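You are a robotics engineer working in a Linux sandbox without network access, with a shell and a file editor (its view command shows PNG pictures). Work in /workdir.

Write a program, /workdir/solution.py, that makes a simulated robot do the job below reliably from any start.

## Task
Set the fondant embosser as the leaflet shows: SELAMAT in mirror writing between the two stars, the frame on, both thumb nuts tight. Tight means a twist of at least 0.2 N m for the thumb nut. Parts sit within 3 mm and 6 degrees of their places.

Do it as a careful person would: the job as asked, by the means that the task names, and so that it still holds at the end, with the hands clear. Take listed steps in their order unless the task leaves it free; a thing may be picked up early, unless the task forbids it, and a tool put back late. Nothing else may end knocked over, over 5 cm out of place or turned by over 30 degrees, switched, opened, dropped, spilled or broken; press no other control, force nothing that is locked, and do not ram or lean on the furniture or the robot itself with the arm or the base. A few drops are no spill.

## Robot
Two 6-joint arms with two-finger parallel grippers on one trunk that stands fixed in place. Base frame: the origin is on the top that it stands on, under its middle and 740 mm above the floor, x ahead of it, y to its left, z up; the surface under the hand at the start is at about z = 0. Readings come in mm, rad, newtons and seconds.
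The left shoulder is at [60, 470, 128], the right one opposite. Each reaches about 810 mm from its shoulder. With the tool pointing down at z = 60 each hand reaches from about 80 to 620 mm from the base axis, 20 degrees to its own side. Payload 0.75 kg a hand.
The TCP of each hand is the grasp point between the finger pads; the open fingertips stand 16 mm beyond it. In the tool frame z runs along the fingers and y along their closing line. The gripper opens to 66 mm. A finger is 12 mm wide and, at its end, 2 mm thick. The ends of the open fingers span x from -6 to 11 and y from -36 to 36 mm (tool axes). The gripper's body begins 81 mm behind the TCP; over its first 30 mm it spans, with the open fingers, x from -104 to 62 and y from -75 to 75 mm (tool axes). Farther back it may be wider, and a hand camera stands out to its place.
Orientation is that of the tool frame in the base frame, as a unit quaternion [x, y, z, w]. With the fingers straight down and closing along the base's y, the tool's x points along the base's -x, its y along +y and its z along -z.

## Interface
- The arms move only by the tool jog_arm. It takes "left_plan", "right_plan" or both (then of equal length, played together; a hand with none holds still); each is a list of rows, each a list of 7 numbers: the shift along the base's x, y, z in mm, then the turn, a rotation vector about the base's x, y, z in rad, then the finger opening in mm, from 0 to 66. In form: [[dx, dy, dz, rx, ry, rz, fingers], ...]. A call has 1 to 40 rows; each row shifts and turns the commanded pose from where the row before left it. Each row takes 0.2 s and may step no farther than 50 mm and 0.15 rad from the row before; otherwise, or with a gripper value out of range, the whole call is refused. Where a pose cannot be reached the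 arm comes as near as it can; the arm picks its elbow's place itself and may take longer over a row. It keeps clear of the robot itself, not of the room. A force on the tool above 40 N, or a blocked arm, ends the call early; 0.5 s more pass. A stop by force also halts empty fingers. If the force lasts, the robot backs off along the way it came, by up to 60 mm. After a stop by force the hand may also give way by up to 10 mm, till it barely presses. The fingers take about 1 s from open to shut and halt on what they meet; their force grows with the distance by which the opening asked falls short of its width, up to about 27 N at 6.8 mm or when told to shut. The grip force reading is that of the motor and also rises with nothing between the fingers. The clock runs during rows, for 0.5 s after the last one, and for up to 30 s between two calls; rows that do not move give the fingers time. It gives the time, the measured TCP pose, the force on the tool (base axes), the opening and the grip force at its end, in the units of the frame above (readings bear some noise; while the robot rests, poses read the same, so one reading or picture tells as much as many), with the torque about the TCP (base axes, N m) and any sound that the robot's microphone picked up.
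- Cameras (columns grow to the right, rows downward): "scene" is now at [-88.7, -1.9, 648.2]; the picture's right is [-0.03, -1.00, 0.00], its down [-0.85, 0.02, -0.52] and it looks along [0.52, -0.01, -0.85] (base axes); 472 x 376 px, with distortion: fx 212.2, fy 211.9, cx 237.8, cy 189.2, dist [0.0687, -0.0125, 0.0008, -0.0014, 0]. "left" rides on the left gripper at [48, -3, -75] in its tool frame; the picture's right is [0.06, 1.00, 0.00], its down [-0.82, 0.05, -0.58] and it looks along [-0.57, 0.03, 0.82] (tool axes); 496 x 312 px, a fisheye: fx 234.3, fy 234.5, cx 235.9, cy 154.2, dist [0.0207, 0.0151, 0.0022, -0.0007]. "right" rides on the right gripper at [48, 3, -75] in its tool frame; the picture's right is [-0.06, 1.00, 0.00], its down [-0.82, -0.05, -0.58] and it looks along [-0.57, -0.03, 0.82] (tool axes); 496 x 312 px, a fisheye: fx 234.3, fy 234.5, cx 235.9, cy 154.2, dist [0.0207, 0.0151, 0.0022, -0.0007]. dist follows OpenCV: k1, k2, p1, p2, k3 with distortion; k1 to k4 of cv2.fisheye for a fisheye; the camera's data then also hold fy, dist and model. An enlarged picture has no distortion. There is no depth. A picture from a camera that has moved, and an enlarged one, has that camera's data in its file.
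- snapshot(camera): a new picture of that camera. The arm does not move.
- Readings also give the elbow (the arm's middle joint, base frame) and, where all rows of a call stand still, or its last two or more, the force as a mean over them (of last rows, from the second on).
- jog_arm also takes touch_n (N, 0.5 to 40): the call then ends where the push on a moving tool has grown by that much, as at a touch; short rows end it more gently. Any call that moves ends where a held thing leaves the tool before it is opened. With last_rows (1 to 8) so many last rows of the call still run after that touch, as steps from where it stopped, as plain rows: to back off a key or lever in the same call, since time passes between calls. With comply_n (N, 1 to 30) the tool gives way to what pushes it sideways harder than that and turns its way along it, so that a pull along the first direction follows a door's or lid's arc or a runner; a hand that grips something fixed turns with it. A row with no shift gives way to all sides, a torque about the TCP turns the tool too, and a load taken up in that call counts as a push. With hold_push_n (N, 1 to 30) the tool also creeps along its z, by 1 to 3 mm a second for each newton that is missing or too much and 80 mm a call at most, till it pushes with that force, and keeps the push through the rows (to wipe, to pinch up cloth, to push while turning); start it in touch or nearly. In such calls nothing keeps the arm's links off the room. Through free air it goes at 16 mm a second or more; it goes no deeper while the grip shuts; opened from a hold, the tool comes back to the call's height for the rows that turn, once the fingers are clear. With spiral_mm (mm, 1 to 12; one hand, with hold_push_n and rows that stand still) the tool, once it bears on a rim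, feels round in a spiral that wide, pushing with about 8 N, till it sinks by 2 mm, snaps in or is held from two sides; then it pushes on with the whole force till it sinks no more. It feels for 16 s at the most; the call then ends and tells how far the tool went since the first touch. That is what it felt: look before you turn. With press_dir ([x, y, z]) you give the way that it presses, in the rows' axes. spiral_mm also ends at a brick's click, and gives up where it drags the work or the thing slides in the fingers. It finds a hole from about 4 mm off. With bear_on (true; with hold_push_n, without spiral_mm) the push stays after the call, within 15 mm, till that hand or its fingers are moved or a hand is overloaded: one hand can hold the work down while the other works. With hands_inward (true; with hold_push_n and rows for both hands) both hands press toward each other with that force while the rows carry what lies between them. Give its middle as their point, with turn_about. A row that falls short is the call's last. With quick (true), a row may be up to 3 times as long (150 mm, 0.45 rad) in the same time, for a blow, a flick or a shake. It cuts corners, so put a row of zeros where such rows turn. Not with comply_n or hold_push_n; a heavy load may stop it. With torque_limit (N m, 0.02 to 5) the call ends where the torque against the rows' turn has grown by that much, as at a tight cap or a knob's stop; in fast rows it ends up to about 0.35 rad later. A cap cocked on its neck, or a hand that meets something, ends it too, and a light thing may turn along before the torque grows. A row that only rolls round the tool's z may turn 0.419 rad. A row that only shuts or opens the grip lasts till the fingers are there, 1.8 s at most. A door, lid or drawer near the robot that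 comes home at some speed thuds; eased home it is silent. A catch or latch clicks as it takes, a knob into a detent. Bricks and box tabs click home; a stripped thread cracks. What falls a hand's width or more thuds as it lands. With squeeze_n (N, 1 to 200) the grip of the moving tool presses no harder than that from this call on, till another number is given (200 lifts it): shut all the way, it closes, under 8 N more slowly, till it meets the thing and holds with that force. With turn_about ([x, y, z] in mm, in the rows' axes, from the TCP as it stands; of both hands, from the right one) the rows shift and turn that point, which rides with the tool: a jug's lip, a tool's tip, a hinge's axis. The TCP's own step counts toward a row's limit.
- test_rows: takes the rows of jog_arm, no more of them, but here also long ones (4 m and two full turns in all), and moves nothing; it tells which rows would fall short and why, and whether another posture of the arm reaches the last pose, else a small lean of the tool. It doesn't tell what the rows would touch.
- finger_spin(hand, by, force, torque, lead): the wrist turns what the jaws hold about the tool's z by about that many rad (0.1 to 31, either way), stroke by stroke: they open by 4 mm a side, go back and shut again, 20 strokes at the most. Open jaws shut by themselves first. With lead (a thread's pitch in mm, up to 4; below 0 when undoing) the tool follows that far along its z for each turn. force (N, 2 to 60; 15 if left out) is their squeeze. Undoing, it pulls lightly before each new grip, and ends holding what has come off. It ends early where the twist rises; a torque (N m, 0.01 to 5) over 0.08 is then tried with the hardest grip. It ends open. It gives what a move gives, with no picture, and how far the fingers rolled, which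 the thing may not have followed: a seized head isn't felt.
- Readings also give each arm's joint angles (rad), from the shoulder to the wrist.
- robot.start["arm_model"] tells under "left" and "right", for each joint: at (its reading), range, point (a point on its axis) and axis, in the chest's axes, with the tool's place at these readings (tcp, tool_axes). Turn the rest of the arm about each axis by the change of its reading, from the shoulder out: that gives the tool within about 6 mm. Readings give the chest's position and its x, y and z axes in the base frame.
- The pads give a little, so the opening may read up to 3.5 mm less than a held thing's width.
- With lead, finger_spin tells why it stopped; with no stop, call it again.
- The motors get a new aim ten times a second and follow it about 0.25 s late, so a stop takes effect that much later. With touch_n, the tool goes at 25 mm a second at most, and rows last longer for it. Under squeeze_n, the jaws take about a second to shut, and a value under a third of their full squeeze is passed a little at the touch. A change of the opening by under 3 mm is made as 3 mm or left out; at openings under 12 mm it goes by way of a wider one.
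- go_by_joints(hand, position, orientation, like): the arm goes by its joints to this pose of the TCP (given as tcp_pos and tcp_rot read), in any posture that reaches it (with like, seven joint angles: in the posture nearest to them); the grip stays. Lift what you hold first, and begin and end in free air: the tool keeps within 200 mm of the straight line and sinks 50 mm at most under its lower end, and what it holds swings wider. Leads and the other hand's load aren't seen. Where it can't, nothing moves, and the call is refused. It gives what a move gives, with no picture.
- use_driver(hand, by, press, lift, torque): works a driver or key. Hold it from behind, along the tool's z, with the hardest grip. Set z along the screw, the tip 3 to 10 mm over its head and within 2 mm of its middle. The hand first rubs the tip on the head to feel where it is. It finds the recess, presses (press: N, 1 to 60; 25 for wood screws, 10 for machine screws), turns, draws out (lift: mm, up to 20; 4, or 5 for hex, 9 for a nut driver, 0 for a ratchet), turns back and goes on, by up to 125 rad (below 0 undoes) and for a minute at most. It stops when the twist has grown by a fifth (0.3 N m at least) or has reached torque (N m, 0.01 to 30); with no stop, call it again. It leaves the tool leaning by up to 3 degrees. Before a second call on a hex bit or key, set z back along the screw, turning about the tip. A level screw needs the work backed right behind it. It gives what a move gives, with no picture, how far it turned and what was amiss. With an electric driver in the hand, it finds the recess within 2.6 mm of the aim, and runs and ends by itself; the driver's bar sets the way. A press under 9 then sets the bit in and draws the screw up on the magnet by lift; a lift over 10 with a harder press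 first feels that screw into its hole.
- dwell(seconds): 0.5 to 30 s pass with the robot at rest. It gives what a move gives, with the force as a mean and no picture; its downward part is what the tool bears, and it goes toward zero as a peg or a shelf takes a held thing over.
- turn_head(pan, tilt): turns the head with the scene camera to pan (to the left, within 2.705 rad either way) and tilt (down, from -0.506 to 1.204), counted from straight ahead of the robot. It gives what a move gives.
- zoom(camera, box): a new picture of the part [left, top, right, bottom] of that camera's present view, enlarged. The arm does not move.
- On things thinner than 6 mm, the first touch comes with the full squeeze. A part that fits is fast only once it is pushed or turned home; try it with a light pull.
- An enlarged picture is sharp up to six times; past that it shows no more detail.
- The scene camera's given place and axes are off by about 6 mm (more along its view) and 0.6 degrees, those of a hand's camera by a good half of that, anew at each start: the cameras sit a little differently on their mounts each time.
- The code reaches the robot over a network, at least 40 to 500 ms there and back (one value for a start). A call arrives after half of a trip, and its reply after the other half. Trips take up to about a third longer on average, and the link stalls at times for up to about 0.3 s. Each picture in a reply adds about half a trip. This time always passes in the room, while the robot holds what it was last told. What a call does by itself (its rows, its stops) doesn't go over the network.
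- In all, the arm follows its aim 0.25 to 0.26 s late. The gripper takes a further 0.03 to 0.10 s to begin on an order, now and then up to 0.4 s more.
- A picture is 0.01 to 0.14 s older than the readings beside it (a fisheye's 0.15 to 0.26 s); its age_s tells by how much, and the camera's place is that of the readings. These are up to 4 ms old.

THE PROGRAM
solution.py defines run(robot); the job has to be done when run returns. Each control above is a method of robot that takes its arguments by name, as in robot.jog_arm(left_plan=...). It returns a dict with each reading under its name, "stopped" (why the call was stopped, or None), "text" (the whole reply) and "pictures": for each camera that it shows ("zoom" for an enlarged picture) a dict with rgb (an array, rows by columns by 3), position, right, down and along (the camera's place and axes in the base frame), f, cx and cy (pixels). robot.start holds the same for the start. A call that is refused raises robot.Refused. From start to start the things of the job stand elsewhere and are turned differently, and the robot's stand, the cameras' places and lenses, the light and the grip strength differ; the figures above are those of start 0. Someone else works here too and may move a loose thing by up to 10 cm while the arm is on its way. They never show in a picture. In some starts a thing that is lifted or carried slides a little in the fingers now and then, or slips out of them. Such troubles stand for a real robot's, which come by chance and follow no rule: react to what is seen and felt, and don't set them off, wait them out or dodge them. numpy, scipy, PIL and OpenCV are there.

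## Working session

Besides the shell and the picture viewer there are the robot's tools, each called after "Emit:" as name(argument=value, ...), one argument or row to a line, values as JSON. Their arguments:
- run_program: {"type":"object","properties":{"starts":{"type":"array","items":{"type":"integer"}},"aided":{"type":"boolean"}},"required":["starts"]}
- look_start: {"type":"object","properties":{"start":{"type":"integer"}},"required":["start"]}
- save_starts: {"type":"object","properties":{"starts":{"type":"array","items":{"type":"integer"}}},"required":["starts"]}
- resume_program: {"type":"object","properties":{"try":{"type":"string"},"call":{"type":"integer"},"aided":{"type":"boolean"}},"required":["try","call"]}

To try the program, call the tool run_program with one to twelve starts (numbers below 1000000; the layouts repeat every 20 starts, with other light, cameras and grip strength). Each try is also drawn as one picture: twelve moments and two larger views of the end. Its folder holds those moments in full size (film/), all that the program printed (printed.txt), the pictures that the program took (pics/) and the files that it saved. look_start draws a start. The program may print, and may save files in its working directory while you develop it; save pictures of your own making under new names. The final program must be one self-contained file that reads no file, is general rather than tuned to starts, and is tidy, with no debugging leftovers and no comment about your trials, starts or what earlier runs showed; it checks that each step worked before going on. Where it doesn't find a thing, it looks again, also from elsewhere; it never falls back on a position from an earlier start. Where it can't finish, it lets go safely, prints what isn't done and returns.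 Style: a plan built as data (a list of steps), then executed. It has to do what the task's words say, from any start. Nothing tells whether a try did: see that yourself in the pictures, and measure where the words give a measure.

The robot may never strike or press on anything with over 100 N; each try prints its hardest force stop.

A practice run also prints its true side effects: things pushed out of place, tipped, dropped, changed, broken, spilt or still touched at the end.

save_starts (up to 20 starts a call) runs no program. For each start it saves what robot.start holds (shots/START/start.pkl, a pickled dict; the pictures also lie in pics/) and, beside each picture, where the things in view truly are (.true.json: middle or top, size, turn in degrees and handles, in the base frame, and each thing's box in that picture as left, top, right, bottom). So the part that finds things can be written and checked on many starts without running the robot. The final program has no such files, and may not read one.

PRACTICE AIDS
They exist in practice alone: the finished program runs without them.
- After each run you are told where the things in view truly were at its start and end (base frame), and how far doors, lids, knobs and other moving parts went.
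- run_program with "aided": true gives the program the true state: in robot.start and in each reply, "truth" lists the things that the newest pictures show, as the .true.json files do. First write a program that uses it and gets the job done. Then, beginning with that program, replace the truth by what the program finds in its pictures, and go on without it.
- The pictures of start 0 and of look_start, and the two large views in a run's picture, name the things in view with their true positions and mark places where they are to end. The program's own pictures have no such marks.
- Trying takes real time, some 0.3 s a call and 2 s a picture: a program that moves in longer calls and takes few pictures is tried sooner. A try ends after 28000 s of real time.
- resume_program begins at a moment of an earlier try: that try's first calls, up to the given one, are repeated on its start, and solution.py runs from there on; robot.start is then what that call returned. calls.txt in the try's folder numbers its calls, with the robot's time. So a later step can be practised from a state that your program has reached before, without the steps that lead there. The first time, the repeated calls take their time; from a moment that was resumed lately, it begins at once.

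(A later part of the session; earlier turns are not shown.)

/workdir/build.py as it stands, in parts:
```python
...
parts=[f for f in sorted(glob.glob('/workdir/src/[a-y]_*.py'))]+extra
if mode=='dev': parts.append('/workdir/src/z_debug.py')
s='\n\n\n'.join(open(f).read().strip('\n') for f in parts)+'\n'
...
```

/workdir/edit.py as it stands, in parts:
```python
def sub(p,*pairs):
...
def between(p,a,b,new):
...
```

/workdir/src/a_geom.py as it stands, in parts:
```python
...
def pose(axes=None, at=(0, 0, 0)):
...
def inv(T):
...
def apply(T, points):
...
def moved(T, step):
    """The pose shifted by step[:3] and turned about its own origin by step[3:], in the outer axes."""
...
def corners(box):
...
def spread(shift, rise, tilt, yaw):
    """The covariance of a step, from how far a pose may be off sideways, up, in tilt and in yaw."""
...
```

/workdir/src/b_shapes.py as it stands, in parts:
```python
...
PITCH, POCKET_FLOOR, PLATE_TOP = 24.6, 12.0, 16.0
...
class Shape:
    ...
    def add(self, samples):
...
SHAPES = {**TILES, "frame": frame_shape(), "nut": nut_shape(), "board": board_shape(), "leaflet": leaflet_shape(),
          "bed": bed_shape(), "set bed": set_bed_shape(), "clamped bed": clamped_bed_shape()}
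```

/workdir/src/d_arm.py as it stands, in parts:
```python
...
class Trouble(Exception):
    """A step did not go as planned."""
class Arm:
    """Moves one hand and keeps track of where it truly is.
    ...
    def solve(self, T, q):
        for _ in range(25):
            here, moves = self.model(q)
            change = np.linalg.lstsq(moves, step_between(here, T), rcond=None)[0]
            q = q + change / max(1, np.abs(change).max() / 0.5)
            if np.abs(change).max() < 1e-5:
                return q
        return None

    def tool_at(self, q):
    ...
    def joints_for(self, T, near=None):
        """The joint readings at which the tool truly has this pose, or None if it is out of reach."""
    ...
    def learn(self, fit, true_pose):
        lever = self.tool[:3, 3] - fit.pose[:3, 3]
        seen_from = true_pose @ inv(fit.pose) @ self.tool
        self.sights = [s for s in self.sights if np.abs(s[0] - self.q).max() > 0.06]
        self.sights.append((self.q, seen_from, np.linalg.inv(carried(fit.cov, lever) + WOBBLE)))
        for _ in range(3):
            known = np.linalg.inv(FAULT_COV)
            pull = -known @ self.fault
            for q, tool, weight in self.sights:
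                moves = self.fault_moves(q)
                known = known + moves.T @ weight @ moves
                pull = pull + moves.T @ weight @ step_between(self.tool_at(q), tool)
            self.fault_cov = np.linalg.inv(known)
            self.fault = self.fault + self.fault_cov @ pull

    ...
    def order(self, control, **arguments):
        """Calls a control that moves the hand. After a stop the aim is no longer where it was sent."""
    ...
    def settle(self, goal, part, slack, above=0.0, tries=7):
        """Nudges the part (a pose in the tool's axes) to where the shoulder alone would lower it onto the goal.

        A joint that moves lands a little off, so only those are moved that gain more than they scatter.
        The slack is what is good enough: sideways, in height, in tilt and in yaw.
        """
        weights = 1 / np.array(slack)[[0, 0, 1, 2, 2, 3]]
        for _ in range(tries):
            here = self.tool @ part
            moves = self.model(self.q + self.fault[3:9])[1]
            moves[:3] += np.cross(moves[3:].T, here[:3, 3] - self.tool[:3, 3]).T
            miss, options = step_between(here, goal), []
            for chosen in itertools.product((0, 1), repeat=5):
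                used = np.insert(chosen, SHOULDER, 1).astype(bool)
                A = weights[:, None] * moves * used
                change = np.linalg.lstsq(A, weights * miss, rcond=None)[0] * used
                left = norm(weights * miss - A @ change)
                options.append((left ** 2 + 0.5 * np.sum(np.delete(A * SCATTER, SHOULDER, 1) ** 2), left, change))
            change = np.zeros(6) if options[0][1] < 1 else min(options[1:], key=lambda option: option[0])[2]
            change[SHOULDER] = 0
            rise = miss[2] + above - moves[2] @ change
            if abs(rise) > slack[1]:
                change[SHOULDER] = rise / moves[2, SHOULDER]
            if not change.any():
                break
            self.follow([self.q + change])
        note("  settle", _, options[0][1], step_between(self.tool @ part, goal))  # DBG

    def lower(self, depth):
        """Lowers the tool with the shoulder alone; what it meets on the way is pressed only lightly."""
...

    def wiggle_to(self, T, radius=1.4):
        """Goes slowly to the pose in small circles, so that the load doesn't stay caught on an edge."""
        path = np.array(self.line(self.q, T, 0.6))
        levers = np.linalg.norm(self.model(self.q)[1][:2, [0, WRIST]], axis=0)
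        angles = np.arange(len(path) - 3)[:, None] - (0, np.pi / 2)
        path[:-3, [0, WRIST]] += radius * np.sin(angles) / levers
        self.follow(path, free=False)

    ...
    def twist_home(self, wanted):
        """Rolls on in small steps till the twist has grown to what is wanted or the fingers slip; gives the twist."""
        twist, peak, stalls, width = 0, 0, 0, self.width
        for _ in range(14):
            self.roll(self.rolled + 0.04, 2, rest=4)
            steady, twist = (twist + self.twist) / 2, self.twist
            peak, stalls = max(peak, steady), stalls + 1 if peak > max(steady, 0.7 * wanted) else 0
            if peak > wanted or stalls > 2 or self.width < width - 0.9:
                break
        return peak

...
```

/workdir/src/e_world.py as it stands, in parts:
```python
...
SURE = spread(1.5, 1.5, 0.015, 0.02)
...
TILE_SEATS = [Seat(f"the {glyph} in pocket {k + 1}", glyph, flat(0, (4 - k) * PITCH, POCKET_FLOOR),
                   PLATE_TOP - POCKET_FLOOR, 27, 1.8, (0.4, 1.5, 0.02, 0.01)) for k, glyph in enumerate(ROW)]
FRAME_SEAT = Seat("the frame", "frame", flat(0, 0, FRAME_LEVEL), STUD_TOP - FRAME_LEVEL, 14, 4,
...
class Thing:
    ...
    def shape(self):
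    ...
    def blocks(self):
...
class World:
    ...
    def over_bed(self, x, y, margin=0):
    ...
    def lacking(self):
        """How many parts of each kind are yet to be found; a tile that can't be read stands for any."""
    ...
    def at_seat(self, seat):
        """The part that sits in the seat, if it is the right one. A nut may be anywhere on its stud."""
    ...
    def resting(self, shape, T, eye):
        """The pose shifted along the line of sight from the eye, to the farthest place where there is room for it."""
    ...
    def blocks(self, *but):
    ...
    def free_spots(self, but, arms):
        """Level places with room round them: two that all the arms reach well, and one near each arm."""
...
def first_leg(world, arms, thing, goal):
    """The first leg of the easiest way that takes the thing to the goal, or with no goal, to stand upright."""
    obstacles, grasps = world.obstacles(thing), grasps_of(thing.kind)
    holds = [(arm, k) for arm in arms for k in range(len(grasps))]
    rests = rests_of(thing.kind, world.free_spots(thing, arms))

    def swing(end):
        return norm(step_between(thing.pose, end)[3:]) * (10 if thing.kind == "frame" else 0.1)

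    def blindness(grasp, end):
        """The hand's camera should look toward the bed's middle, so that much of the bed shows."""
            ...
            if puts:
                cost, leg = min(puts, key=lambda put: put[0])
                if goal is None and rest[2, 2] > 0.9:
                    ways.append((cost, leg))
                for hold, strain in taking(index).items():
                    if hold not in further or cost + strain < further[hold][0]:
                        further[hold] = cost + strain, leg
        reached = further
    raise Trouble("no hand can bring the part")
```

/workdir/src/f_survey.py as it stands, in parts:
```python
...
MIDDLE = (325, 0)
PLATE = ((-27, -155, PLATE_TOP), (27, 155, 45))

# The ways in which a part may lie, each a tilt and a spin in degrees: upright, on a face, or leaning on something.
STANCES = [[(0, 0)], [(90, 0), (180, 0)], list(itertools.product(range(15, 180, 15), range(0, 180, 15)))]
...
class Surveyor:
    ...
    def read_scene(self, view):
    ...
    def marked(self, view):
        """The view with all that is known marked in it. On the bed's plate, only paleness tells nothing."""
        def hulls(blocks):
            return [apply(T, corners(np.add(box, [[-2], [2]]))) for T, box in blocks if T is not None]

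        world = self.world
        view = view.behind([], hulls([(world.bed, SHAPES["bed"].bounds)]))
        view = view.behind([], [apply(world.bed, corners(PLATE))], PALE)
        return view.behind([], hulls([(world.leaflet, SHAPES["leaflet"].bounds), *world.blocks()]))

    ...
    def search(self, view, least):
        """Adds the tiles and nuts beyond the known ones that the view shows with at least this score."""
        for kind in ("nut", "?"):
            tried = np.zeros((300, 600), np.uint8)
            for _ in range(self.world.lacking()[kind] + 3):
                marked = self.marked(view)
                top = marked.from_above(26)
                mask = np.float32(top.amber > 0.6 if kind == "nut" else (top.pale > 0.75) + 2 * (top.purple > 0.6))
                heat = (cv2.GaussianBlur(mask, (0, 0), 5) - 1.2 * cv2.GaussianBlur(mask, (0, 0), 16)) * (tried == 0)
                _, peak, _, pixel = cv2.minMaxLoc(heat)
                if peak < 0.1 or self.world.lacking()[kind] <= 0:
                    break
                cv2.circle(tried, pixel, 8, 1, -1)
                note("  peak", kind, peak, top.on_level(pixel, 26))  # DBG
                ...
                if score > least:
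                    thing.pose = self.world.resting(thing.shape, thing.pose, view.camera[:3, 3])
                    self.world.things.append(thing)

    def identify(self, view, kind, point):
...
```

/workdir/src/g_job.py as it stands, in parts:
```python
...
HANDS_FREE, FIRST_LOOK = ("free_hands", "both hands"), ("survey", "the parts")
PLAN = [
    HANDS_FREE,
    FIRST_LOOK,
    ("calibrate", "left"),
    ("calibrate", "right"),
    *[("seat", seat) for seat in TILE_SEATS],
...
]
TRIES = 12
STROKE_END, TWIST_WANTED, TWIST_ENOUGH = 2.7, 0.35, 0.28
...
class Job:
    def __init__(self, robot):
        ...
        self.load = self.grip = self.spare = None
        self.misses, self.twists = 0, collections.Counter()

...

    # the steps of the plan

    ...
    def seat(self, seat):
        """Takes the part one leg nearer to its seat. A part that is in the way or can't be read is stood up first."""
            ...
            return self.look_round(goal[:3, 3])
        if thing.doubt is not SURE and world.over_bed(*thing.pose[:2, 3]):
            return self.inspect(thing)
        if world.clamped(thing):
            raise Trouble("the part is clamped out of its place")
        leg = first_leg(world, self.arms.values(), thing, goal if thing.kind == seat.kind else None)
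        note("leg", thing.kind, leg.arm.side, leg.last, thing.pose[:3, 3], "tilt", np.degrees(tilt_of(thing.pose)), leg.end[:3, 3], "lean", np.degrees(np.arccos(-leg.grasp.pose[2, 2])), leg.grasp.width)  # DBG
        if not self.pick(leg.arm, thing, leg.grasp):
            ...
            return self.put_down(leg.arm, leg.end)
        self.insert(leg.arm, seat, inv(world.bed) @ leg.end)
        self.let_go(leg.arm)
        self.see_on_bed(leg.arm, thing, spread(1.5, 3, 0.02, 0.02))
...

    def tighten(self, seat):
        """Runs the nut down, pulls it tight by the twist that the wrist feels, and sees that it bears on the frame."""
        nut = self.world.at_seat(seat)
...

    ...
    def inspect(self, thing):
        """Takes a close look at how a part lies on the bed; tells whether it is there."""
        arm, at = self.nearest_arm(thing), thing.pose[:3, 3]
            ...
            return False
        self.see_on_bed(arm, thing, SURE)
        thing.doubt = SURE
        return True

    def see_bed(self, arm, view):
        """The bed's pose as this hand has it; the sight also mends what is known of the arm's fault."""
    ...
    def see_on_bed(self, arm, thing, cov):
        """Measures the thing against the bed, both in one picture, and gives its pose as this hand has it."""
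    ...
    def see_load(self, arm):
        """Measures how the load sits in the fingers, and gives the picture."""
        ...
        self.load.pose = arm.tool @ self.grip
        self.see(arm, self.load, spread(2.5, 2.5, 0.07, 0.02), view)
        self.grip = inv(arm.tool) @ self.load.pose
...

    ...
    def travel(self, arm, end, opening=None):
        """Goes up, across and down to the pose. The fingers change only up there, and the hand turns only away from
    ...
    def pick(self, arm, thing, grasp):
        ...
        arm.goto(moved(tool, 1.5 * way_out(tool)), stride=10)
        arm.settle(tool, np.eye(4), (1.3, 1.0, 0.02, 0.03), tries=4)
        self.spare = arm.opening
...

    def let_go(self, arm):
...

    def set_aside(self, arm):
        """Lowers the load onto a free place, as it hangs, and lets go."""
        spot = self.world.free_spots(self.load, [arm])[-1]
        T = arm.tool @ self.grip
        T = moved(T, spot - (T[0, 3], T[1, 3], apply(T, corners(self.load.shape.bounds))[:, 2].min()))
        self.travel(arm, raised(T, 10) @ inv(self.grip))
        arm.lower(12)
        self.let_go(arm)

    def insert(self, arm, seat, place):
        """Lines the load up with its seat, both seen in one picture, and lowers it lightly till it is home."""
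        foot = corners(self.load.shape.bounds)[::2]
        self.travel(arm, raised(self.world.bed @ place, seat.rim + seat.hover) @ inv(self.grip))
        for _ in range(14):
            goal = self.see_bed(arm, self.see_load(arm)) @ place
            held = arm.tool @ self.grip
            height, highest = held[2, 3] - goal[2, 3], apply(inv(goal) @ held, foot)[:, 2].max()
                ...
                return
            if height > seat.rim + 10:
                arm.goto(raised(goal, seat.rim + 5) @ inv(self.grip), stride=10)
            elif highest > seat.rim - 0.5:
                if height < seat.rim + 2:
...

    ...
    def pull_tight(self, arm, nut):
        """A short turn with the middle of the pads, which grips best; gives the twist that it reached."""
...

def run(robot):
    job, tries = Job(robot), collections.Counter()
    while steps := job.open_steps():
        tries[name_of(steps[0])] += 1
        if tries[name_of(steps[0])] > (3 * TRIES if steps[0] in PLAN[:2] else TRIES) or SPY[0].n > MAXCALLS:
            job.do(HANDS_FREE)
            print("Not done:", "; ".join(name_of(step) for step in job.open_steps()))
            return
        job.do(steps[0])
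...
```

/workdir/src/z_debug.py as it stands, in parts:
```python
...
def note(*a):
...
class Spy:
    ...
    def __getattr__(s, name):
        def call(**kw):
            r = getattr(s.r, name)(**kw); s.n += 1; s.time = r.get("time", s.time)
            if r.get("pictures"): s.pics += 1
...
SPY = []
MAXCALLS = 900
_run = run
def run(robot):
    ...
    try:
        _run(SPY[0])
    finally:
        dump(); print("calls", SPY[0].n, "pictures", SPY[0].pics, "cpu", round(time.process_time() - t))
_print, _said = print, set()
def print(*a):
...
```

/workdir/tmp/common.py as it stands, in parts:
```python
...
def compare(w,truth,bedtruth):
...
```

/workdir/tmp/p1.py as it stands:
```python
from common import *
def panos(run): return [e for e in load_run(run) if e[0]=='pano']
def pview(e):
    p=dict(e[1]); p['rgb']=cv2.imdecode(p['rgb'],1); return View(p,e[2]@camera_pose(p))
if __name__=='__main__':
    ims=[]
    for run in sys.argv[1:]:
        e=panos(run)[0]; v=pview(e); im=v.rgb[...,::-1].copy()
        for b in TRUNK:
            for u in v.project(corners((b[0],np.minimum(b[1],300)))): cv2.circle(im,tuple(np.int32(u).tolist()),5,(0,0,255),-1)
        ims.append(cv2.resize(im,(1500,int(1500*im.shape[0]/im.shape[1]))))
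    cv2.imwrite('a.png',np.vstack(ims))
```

View /workdir/tmp/a.png

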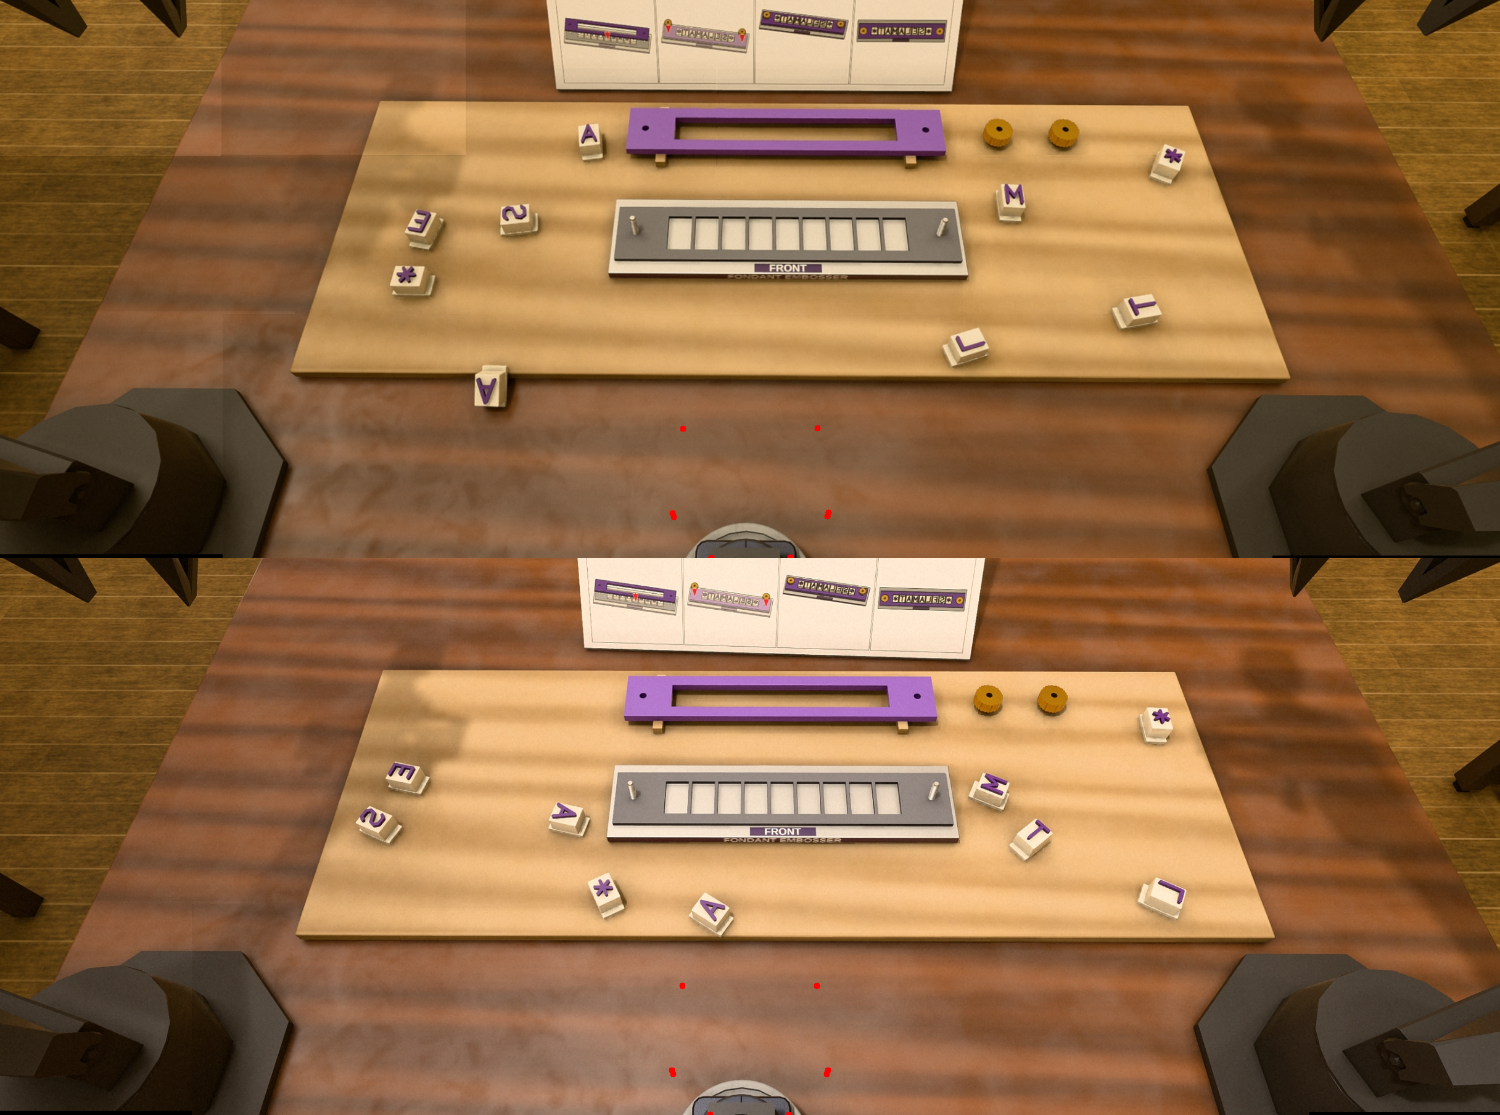

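```bash
cd /workdir/tmp; cat tw2.py; python3 tw2.py 039 | cut -c1-400
```

```text
from common import *
import re
allp=[]
for f in sorted(sum([glob.glob(f'/workdir/runs/{a}*/notes.txt') for a in sys.argv[1:]],[])):
    y0=None; pts=[]; free=[]
    for l in open(f):
        m=re.match(r'  roll (\S+) \[.*?\] (\S+) (\S+) (\S+) \[(.*)\]',l)
        if m and m.group(5):
            a,w,g,t=map(float,m.groups()[:4]); y=float(re.search(r'\], (\S+)\)',m.group(5)).group(1))
            if y0 is None: y0=y
            if a==2.7: free.append(t)
            elif a!=-2.7 and t>0: pts.append(((y0-y+180)%360-180,t,g))
        if 'NUT END' in l and pts:
            P=np.array(pts); k=np.polyfit(P[:,0],P[:,1],1); allp+=pts
            print(f.split('/')[3],'y0',y0,'g %.0f free %.2f slope %.3f'%(P[:,2].mean(),np.mean(free),k[0]),' '.join('%d:%d'%(p[0],round(100*p[1])) for p in pts)); y0=None; pts=[]; free=[]
039_start0 y0 147.0 g 26 free 0.04 slope 0.011 6:1 6:8 6:1 6:9 6:15 8:19 9:16 11:18 12:21 14:24 15:24 17:29 17:27 18:29 18:14 18:21 19:31 19:27 19:22 19:21 20:22 20:28 20:25 20:21 20:16 20:20
039_start0 y0 -169.0 g 27 free 0.03 slope 0.005 -4:8 -4:14 -3:16 -1:17 1:20 3:17 4:23 7:23 8:24 10:27 12:33 14:31 15:31 15:10 15:21 16:28 16:30 16:26 16:24 17:22 17:23 17:29 17:26 18:28 18:25 18:14
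039_start11 y0 -163.0 g 33 free 0.05 slope 0.023 6:6 6:9 6:6 6:15 7:14 9:23 11:22 12:22 14:26 16:30 17:39 18:37
039_start11 y0 165.0 g 31 free 0.04 slope 0.021 6:2 6:11 6:5 6:7 6:10 7:20 8:22 10:29 12:26 14:27 15:28 17:24 18:35 20:43
039_start12 y0 174.0 g 22 free 0.03 slope -0.005 11:3 11:7 11:14 12:23 12:23 13:24 14:24 15:19 15:22 15:22 15:17 15:17 16:12 16:11 16:12 16:13 16:11 16:9 16:9 16:8 16:6 16:17 16:19 16:25 17:22 17:22 17:21 17:20 18:3 18:23 18:18 18:16 19:15 19:13 19:15 19:12 19:11 19:6 19:1 19:5 19:12 19:10 19:25
039_start12 y0 155.0 g 21 free nan slope 0.011 0:3 0:2 0:9 0:18 0:20 1:30 1:29 1:23 1:24 2:17 2:4 2:22 2:26 2:24 3:21 3:18 3:17 3:23 3:22 3:15 3:17 3:10 3:7 3:10 3:4 3:9 3:17 3:21 4:28 4:24 4:27
039_start12 y0 179.0 g 22 free 0.06 slope 0.008 10:6 10:8 10:4 10:16 10:23 11:23 12:23 14:26 14:26 14:17 15:22 15:19 15:23 15:23 16:19 16:20 16:19 16:14 16:11 16:12 16:11 16:9 16:16 16:20 17:17 17:30 17:11 17:15 17:17 18:28 18:30 18:28 19:26 19:16 19:17
039_start13 y0 149.0 g 31 free 0.04 slope 0.011 7:4 7:4 7:6 8:11 9:14 11:18 13:17 14:23 16:23 18:29 20:27 21:27 22:31 22:35 22:1 22:23 23:28 23:30 24:34 24:29 24:29 25:23 25:34 25:26 26:29 26:27 26:24
039_start13 y0 75.0 g 31 free 0.03 slope 0.008 -4:14 -4:7 -4:13 -3:11 -1:20 1:17 3:19 5:22 7:23 8:24 10:22 12:29 13:28 13:3 13:9 14:15 14:25 14:36 16:34 17:35 19:38
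039_start9 y0 106.0 g 33 free 0.03 slope 0.046 16:9 16:7 16:17 16:25 17:29 18:32 20:37 21:35
039_start9 y0 60.0 g 32 free 0.02 slope 0.009 -4:15 -2:16 1:20 2:14 2:13 2:12 2:5 2:12 3:20 5:18 6:22 8:22 10:23 12:20 12:2 12:12 12:22 13:27 15:31 16:31 18:32 20:38 21:40
numpy/_core/fromnumeric.py:3860: RuntimeWarning: Mean of empty slice.
  return _methods._mean(a, axis=axis, dtype=dtype,
numpy/_core/_methods.py:144: RuntimeWarning: invalid value encountered in scalar divide
  ret = ret.dtype.type(ret / rcount)
```

```bash
cd /workdir && cp -r src src_bak_039 && cat > tmp/e1.py <<'E'
import sys; sys.path.insert(0,'/workdir')
from edit import *
sub('f_survey.py',
('''PLATE = ((-27, -155, PLATE_TOP), (27, 155, 45))
''','''PLATE = ((-27, -155, PLATE_TOP), (27, 155, 45))
BEHIND_TRUNK = ((-60, -50, 0), (45, 50, 20))
'''),
('''hulls([(world.leaflet, SHAPES["leaflet"].bounds), *world.blocks()]))''',
 '''hulls([(world.leaflet, SHAPES["leaflet"].bounds), (np.eye(4), BEHIND_TRUNK)]
                                     + world.blocks()))'''),
('''        """Adds the tiles and nuts beyond the known ones that the view shows with at least this score."""
        for kind in ("nut", "?"):
            tried = np.zeros((300, 600), np.uint8)
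            for _ in range(self.world.lacking()[kind] + 3):
''','''        """Adds the tiles and nuts that the view shows with at least this score; of too many, only the best."""
        world = self.world
        for kind in [kind for kind in ("nut", "?") if world.lacking()[kind] > 0]:
            tried, found = np.zeros((300, 600), np.uint8), []
            for _ in range(world.lacking()[kind] + 3):
'''),
('''                if peak < 0.1 or self.world.lacking()[kind] <= 0:
''','''                if peak < (0.1 if world.lacking()[kind] > 0 else 0.3):
'''),
('''                    thing.pose = self.world.resting(thing.shape, thing.pose, view.camera[:3, 3])
                    self.world.things.append(thing)
''','''                    thing.pose = world.resting(thing.shape, thing.pose, view.camera[:3, 3])
                    world.things.append(thing)
                    found.append((score, thing))
            for _, thing in sorted(found, key=lambda f: f[0])[:max(0, -world.lacking()[kind])]:
                world.things.remove(thing)
'''))
sub('e_world.py',('27, 1.8, (0.4','27, 2.2, (0.4'),
('''or with no goal, to stand upright."""''','''or with no goal, to stand upright.
    None if there is no way."""'''),
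('''    raise Trouble("no hand can bring the part")''','''    return None'''))
sub('d_arm.py',
('''        for _ in range(tries):
            here = self.tool @ part''','''        for attempt in range(tries):
            here = self.tool @ part'''),
('if abs(rise) > slack[1]:','if abs(rise) > slack[1] * (1 + attempt / 4):'),
('note("  settle", _,','note("  settle", attempt,'),
('peak > max(steady, 0.7 * wanted)','peak > max(steady, 0.6 * wanted)'))
between('g_job.py','TRIES = 12','    # the steps of the plan','''PATIENCE = 24
STROKE_END, TWIST_WANTED, TWIST_ENOUGH = 2.7, 0.35, 0.255


def name_of(step):
    return f"{step[0]} {getattr(step[1], 'name', step[1])}"


class Job:
    def __init__(self, robot):
        self.robot, self.arms = robot, {side: Arm(robot, side) for side in ("left", "right")}
        self.world = World()
        self.surveyor = Surveyor(robot, self.world)
        self.out, self.finished, self.effort = list(self.arms.values()), set(), collections.Counter()
        self.load = self.grip = self.spare = None
        self.misses, self.twists = 0, {}

    def open_steps(self):
        """A part counts as seated only for as long as it is seen to be."""
        return [step for step in PLAN if (self.world.at_seat(step[1]) is None if step[0] == "seat"
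                                          else name_of(step) not in self.finished)]

    def next_step(self):
        """The first open step, till patience with it runs out. Only a nut that won't tighten holds nothing up."""
        for step in self.open_steps():
            if self.effort[name_of(step)] < PATIENCE:
                return step
            if step[0] != "tighten":
                break
        return None

    def do(self, step):
        """After a step that fails, the hands are freed and everything is found anew."""
        name = name_of(step)
        note("STEP", name, SPY[0].n, SPY[0].time)  # DBG
        try:
            getattr(self, step[0])(step[1])
            self.finished.add(name)
            self.effort[name] = self.effort[name] + 1 if step[0] == "seat" else 0
        except (Trouble, self.robot.Refused, ValueError, LookupError, cv2.error) as trouble:
            print(f"{name}: {trouble}")
            note("TROUBLE", trouble, "" if isinstance(trouble, Trouble) else __import__("traceback").format_exc())  # DBG
            for arm in self.out:
                arm.mishaps.append(arm.tool_at(arm.aim))
            self.effort[name] += 3
            self.finished -= {name_of(HANDS_FREE), name_of(FIRST_LOOK)}

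''')
E
cat edit.py
```

```text
def sub(p,*pairs):
    p='/workdir/src/'+p; s=open(p).read()
    for a,b in pairs:
        assert s.count(a)==1,(p,a,s.count(a))
        s=s.replace(a,b)
    open(p,'w').write(s)
def between(p,a,b,new):
    p='/workdir/src/'+p; s=open(p).read(); i=s.index(a); j=s.index(b,i) if b else len(s)
    open(p,'w').write(s[:i]+new+s[j:])
```

```bash
cd /workdir && cat >> tmp/e1.py <<'E'
sub('g_job.py',
('''        if thing.doubt is not SURE and world.over_bed(*thing.pose[:2, 3]):
            return self.inspect(thing)
''','''        if thing.doubt is not SURE and world.over_bed(*thing.pose[:2, 3]):
            return self.inspect(thing)
'''),
('''        note("leg",''','''        if leg is None and thing.doubt is not SURE:
            return self.inspect(thing)
        if leg is None:
            raise Trouble("no hand can bring the part")
        note("leg",'''),
('''        self.insert(leg.arm, seat, inv(world.bed) @ leg.end)
''','''        self.finished.discard(name_of(("tighten", seat)))
        self.twists[seat.name] = 0
        self.insert(leg.arm, seat, inv(world.bed) @ leg.end)
'''),
('''            for _ in range(3):
                if self.twists[seat.name] < TWIST_WANTED:
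                    self.twists[seat.name] = max(self.twists[seat.name], self.pull_tight(arm, nut))
''','''            for wanted in np.linspace(TWIST_WANTED, TWIST_ENOUGH, 7):
                self.twists[seat.name] = max(self.twists[seat.name], self.pull_tight(arm, nut))
                if self.twists[seat.name] > wanted:
                    break
'''),
('''        """Runs the nut down, pulls it tight by the twist that the wrist feels, and sees that it bears on the frame."""''',
'''        """Runs the nut down, pulls it tight, and sees that it bears on the frame.

        The twist that the wrist feels includes some 0.04 N m of its own friction. Where the fingers slip first, each
        new grip takes the nut a little farther, so less is asked from pull to pull.
        """'''),
('self.misses, self.twists = 0, {}','self.misses, self.twists = 0, collections.Counter()'),
('''"""Takes a close look at how a part lies on the bed; tells whether it is there."""''','''"""Takes a close look at how a part lies; tells whether it is there."""'''),
('''        self.see_on_bed(arm, thing, SURE)
        thing.doubt = SURE''','''        if self.world.over_bed(*thing.pose[:2, 3]):
            self.see_on_bed(arm, thing, SURE)
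        thing.doubt = SURE'''),
('spread(2.5, 2.5, 0.07, 0.02), view)','spread(2.5, 2.5, 0.04, 0.02), view)'),
('(1.3, 1.0, 0.02, 0.03), tries=4)','(1.3, 1.0, 0.02, 0.03), tries=6)'),
('''        """Lines the load up with its seat, both seen in one picture, and lowers it lightly till it is home."""
        foot = corners(self.load.shape.bounds)[::2]
''','''        """Lines the load up with its seat, both seen in one picture, and lowers it lightly till it is home.
        Lower down the load is partly hidden, so there it is always sought from how it was held higher up."""
        foot, plain_grip = corners(self.load.shape.bounds)[::2], self.grip
'''),
('''            goal = self.see_bed(arm, self.see_load(arm)) @ place
''','''            self.grip = plain_grip
            goal = self.see_bed(arm, self.see_load(arm)) @ place
'''),
('''            if height > seat.rim + 10:
''','''            if height > seat.rim + 10:
                plain_grip = self.grip
'''))
between('g_job.py','    def set_aside','    def insert','''    def set_aside(self, arm):
        """Lowers the load, as it hangs, onto a free place, or failing that onto what lies below, and lets go."""
        T = arm.tool @ self.grip
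        lowest = np.r_[T[:2, 3], apply(T, corners(self.load.shape.bounds))[:, 2].min()]
        ends = [moved(arm.tool, spot + 10 * Z - lowest) for spot in self.world.free_spots(self.load, [arm])]
        ends = [end for end in ends if arm.joints_for(end) is not None]
        if ends and not self.effort[name_of(HANDS_FREE)]:
            self.travel(arm, ends[-1])
            arm.lower(12)
        else:
            arm.touch_down()
        self.let_go(arm)

''')
between('g_job.py','def run(robot)',None,'''def run(robot):
    job = Job(robot)
    while step := job.next_step():
        job.do(step)
    job.do(HANDS_FREE)
    undone = [name_of(step) for step in job.open_steps()]
    print(f"Not done: {'; '.join(undone)}" if undone else "The embosser is set.")
''')
sub('d_arm.py',('''    def wiggle_to(''','''    def touch_down(self):
        plan = [[0.0, 0.0, -8.0, 0.0, 0.0, 0.0, self.opening]] * 20
        self.order("jog_arm", **{f"{self.side}_plan": plan}, touch_n=15)

    def wiggle_to('''))
sub('z_debug.py',('''            r = getattr(s.r, name)(**kw); s.n += 1''','''            if s.n > MAXCALLS: raise TooLong()
            r = getattr(s.r, name)(**kw); s.n += 1'''),('MAXCALLS = 900','MAXCALLS = 1400\nclass TooLong(Exception): pass'),
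('''        _run(SPY[0])
''','''        _run(SPY[0])
    except TooLong:
        print("TOO LONG")
'''))
E
python3 tmp/e1.py && python3 build.py dev && python3 smoke.py
cat > tmp/s5.py <<'E'
from p1 import *
import dev
dev.note=lambda *a:None
for run in sys.argv[1:]:
    e=panos(run)[0]; v=pview(e); w=World(); S=Surveyor(None,w); t=time.time()
    S.read_scene(v); print(run,round(time.time()-t),end=''); tr=e[6]
    bed=[t for t in tr if 'bed' in t['name'] or t['name'].startswith('embosser')][0]
    compare(w,tr,bed)
E
cd tmp; python3 s5.py 039_start15 039_start12 039_start0 & python3 s5.py 039_start9 039_start11 039_start13; wait
```

```text
1860 lines
calls 0 pictures 0 cpu 0
smoke ok jog_arm
039_start9 23039_start15 34Traceback (most recent call last):
  File "/workdir/tmp/s5.py", line 7, in <module>
    bed=[t for t in tr if 'bed' in t['name'] or t['name'].startswith('embosser')][0]
        ~~~~~~~~~~~~~~~~~~~~~~~~~~~~~~~~~~~~~~~~~~~~~~~~~~~~~~~~~~~~~~~~~~~~~~~~~^^^
IndexError: list index out of range
Traceback (most recent call last):
  File "/workdir/tmp/s5.py", line 7, in <module>
    bed=[t for t in tr if 'bed' in t['name'] or t['name'].startswith('embosser')][0]
        ~~~~~~~~~~~~~~~~~~~~~~~~~~~~~~~~~~~~~~~~~~~~~~~~~~~~~~~~~~~~~~~~~~~~~~~~~^^^
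IndexError: list index out of range
```

```bash
cd /workdir/tmp; cat > s5.py <<'E'
from p1 import *
import dev
dev.note=lambda *a:None
for run in sys.argv[1:]:
    e=panos(run)[0]; v=pview(e); w=World(); S=Surveyor(None,w); t=time.time()
    S.read_scene(v); print(run,round(time.time()-t),end='')
    tr=json.load(open('/workdir/shots/%d/pics/000_scene.true.json'%(int(run.split('start')[1])%20)))['things']
    compare(w,tr,tr[-3])
E
python3 s5.py 039_start15 039_start12 039_start0 & python3 s5.py 039_start9 039_start11 039_start13; wait
```

```text
039_start9 22  COMPARE 12 things; []
039_start11 8  COMPARE 12 things; []
039_start13 13  COMPARE 12 things; []
039_start15 34  COMPARE 12 things; ['E->? e=[2.1  0.84 0.35] dyaw=-1 tilt=0+1']
039_start12 21  COMPARE 12 things; []
039_start0 8  COMPARE 12 things; []
```

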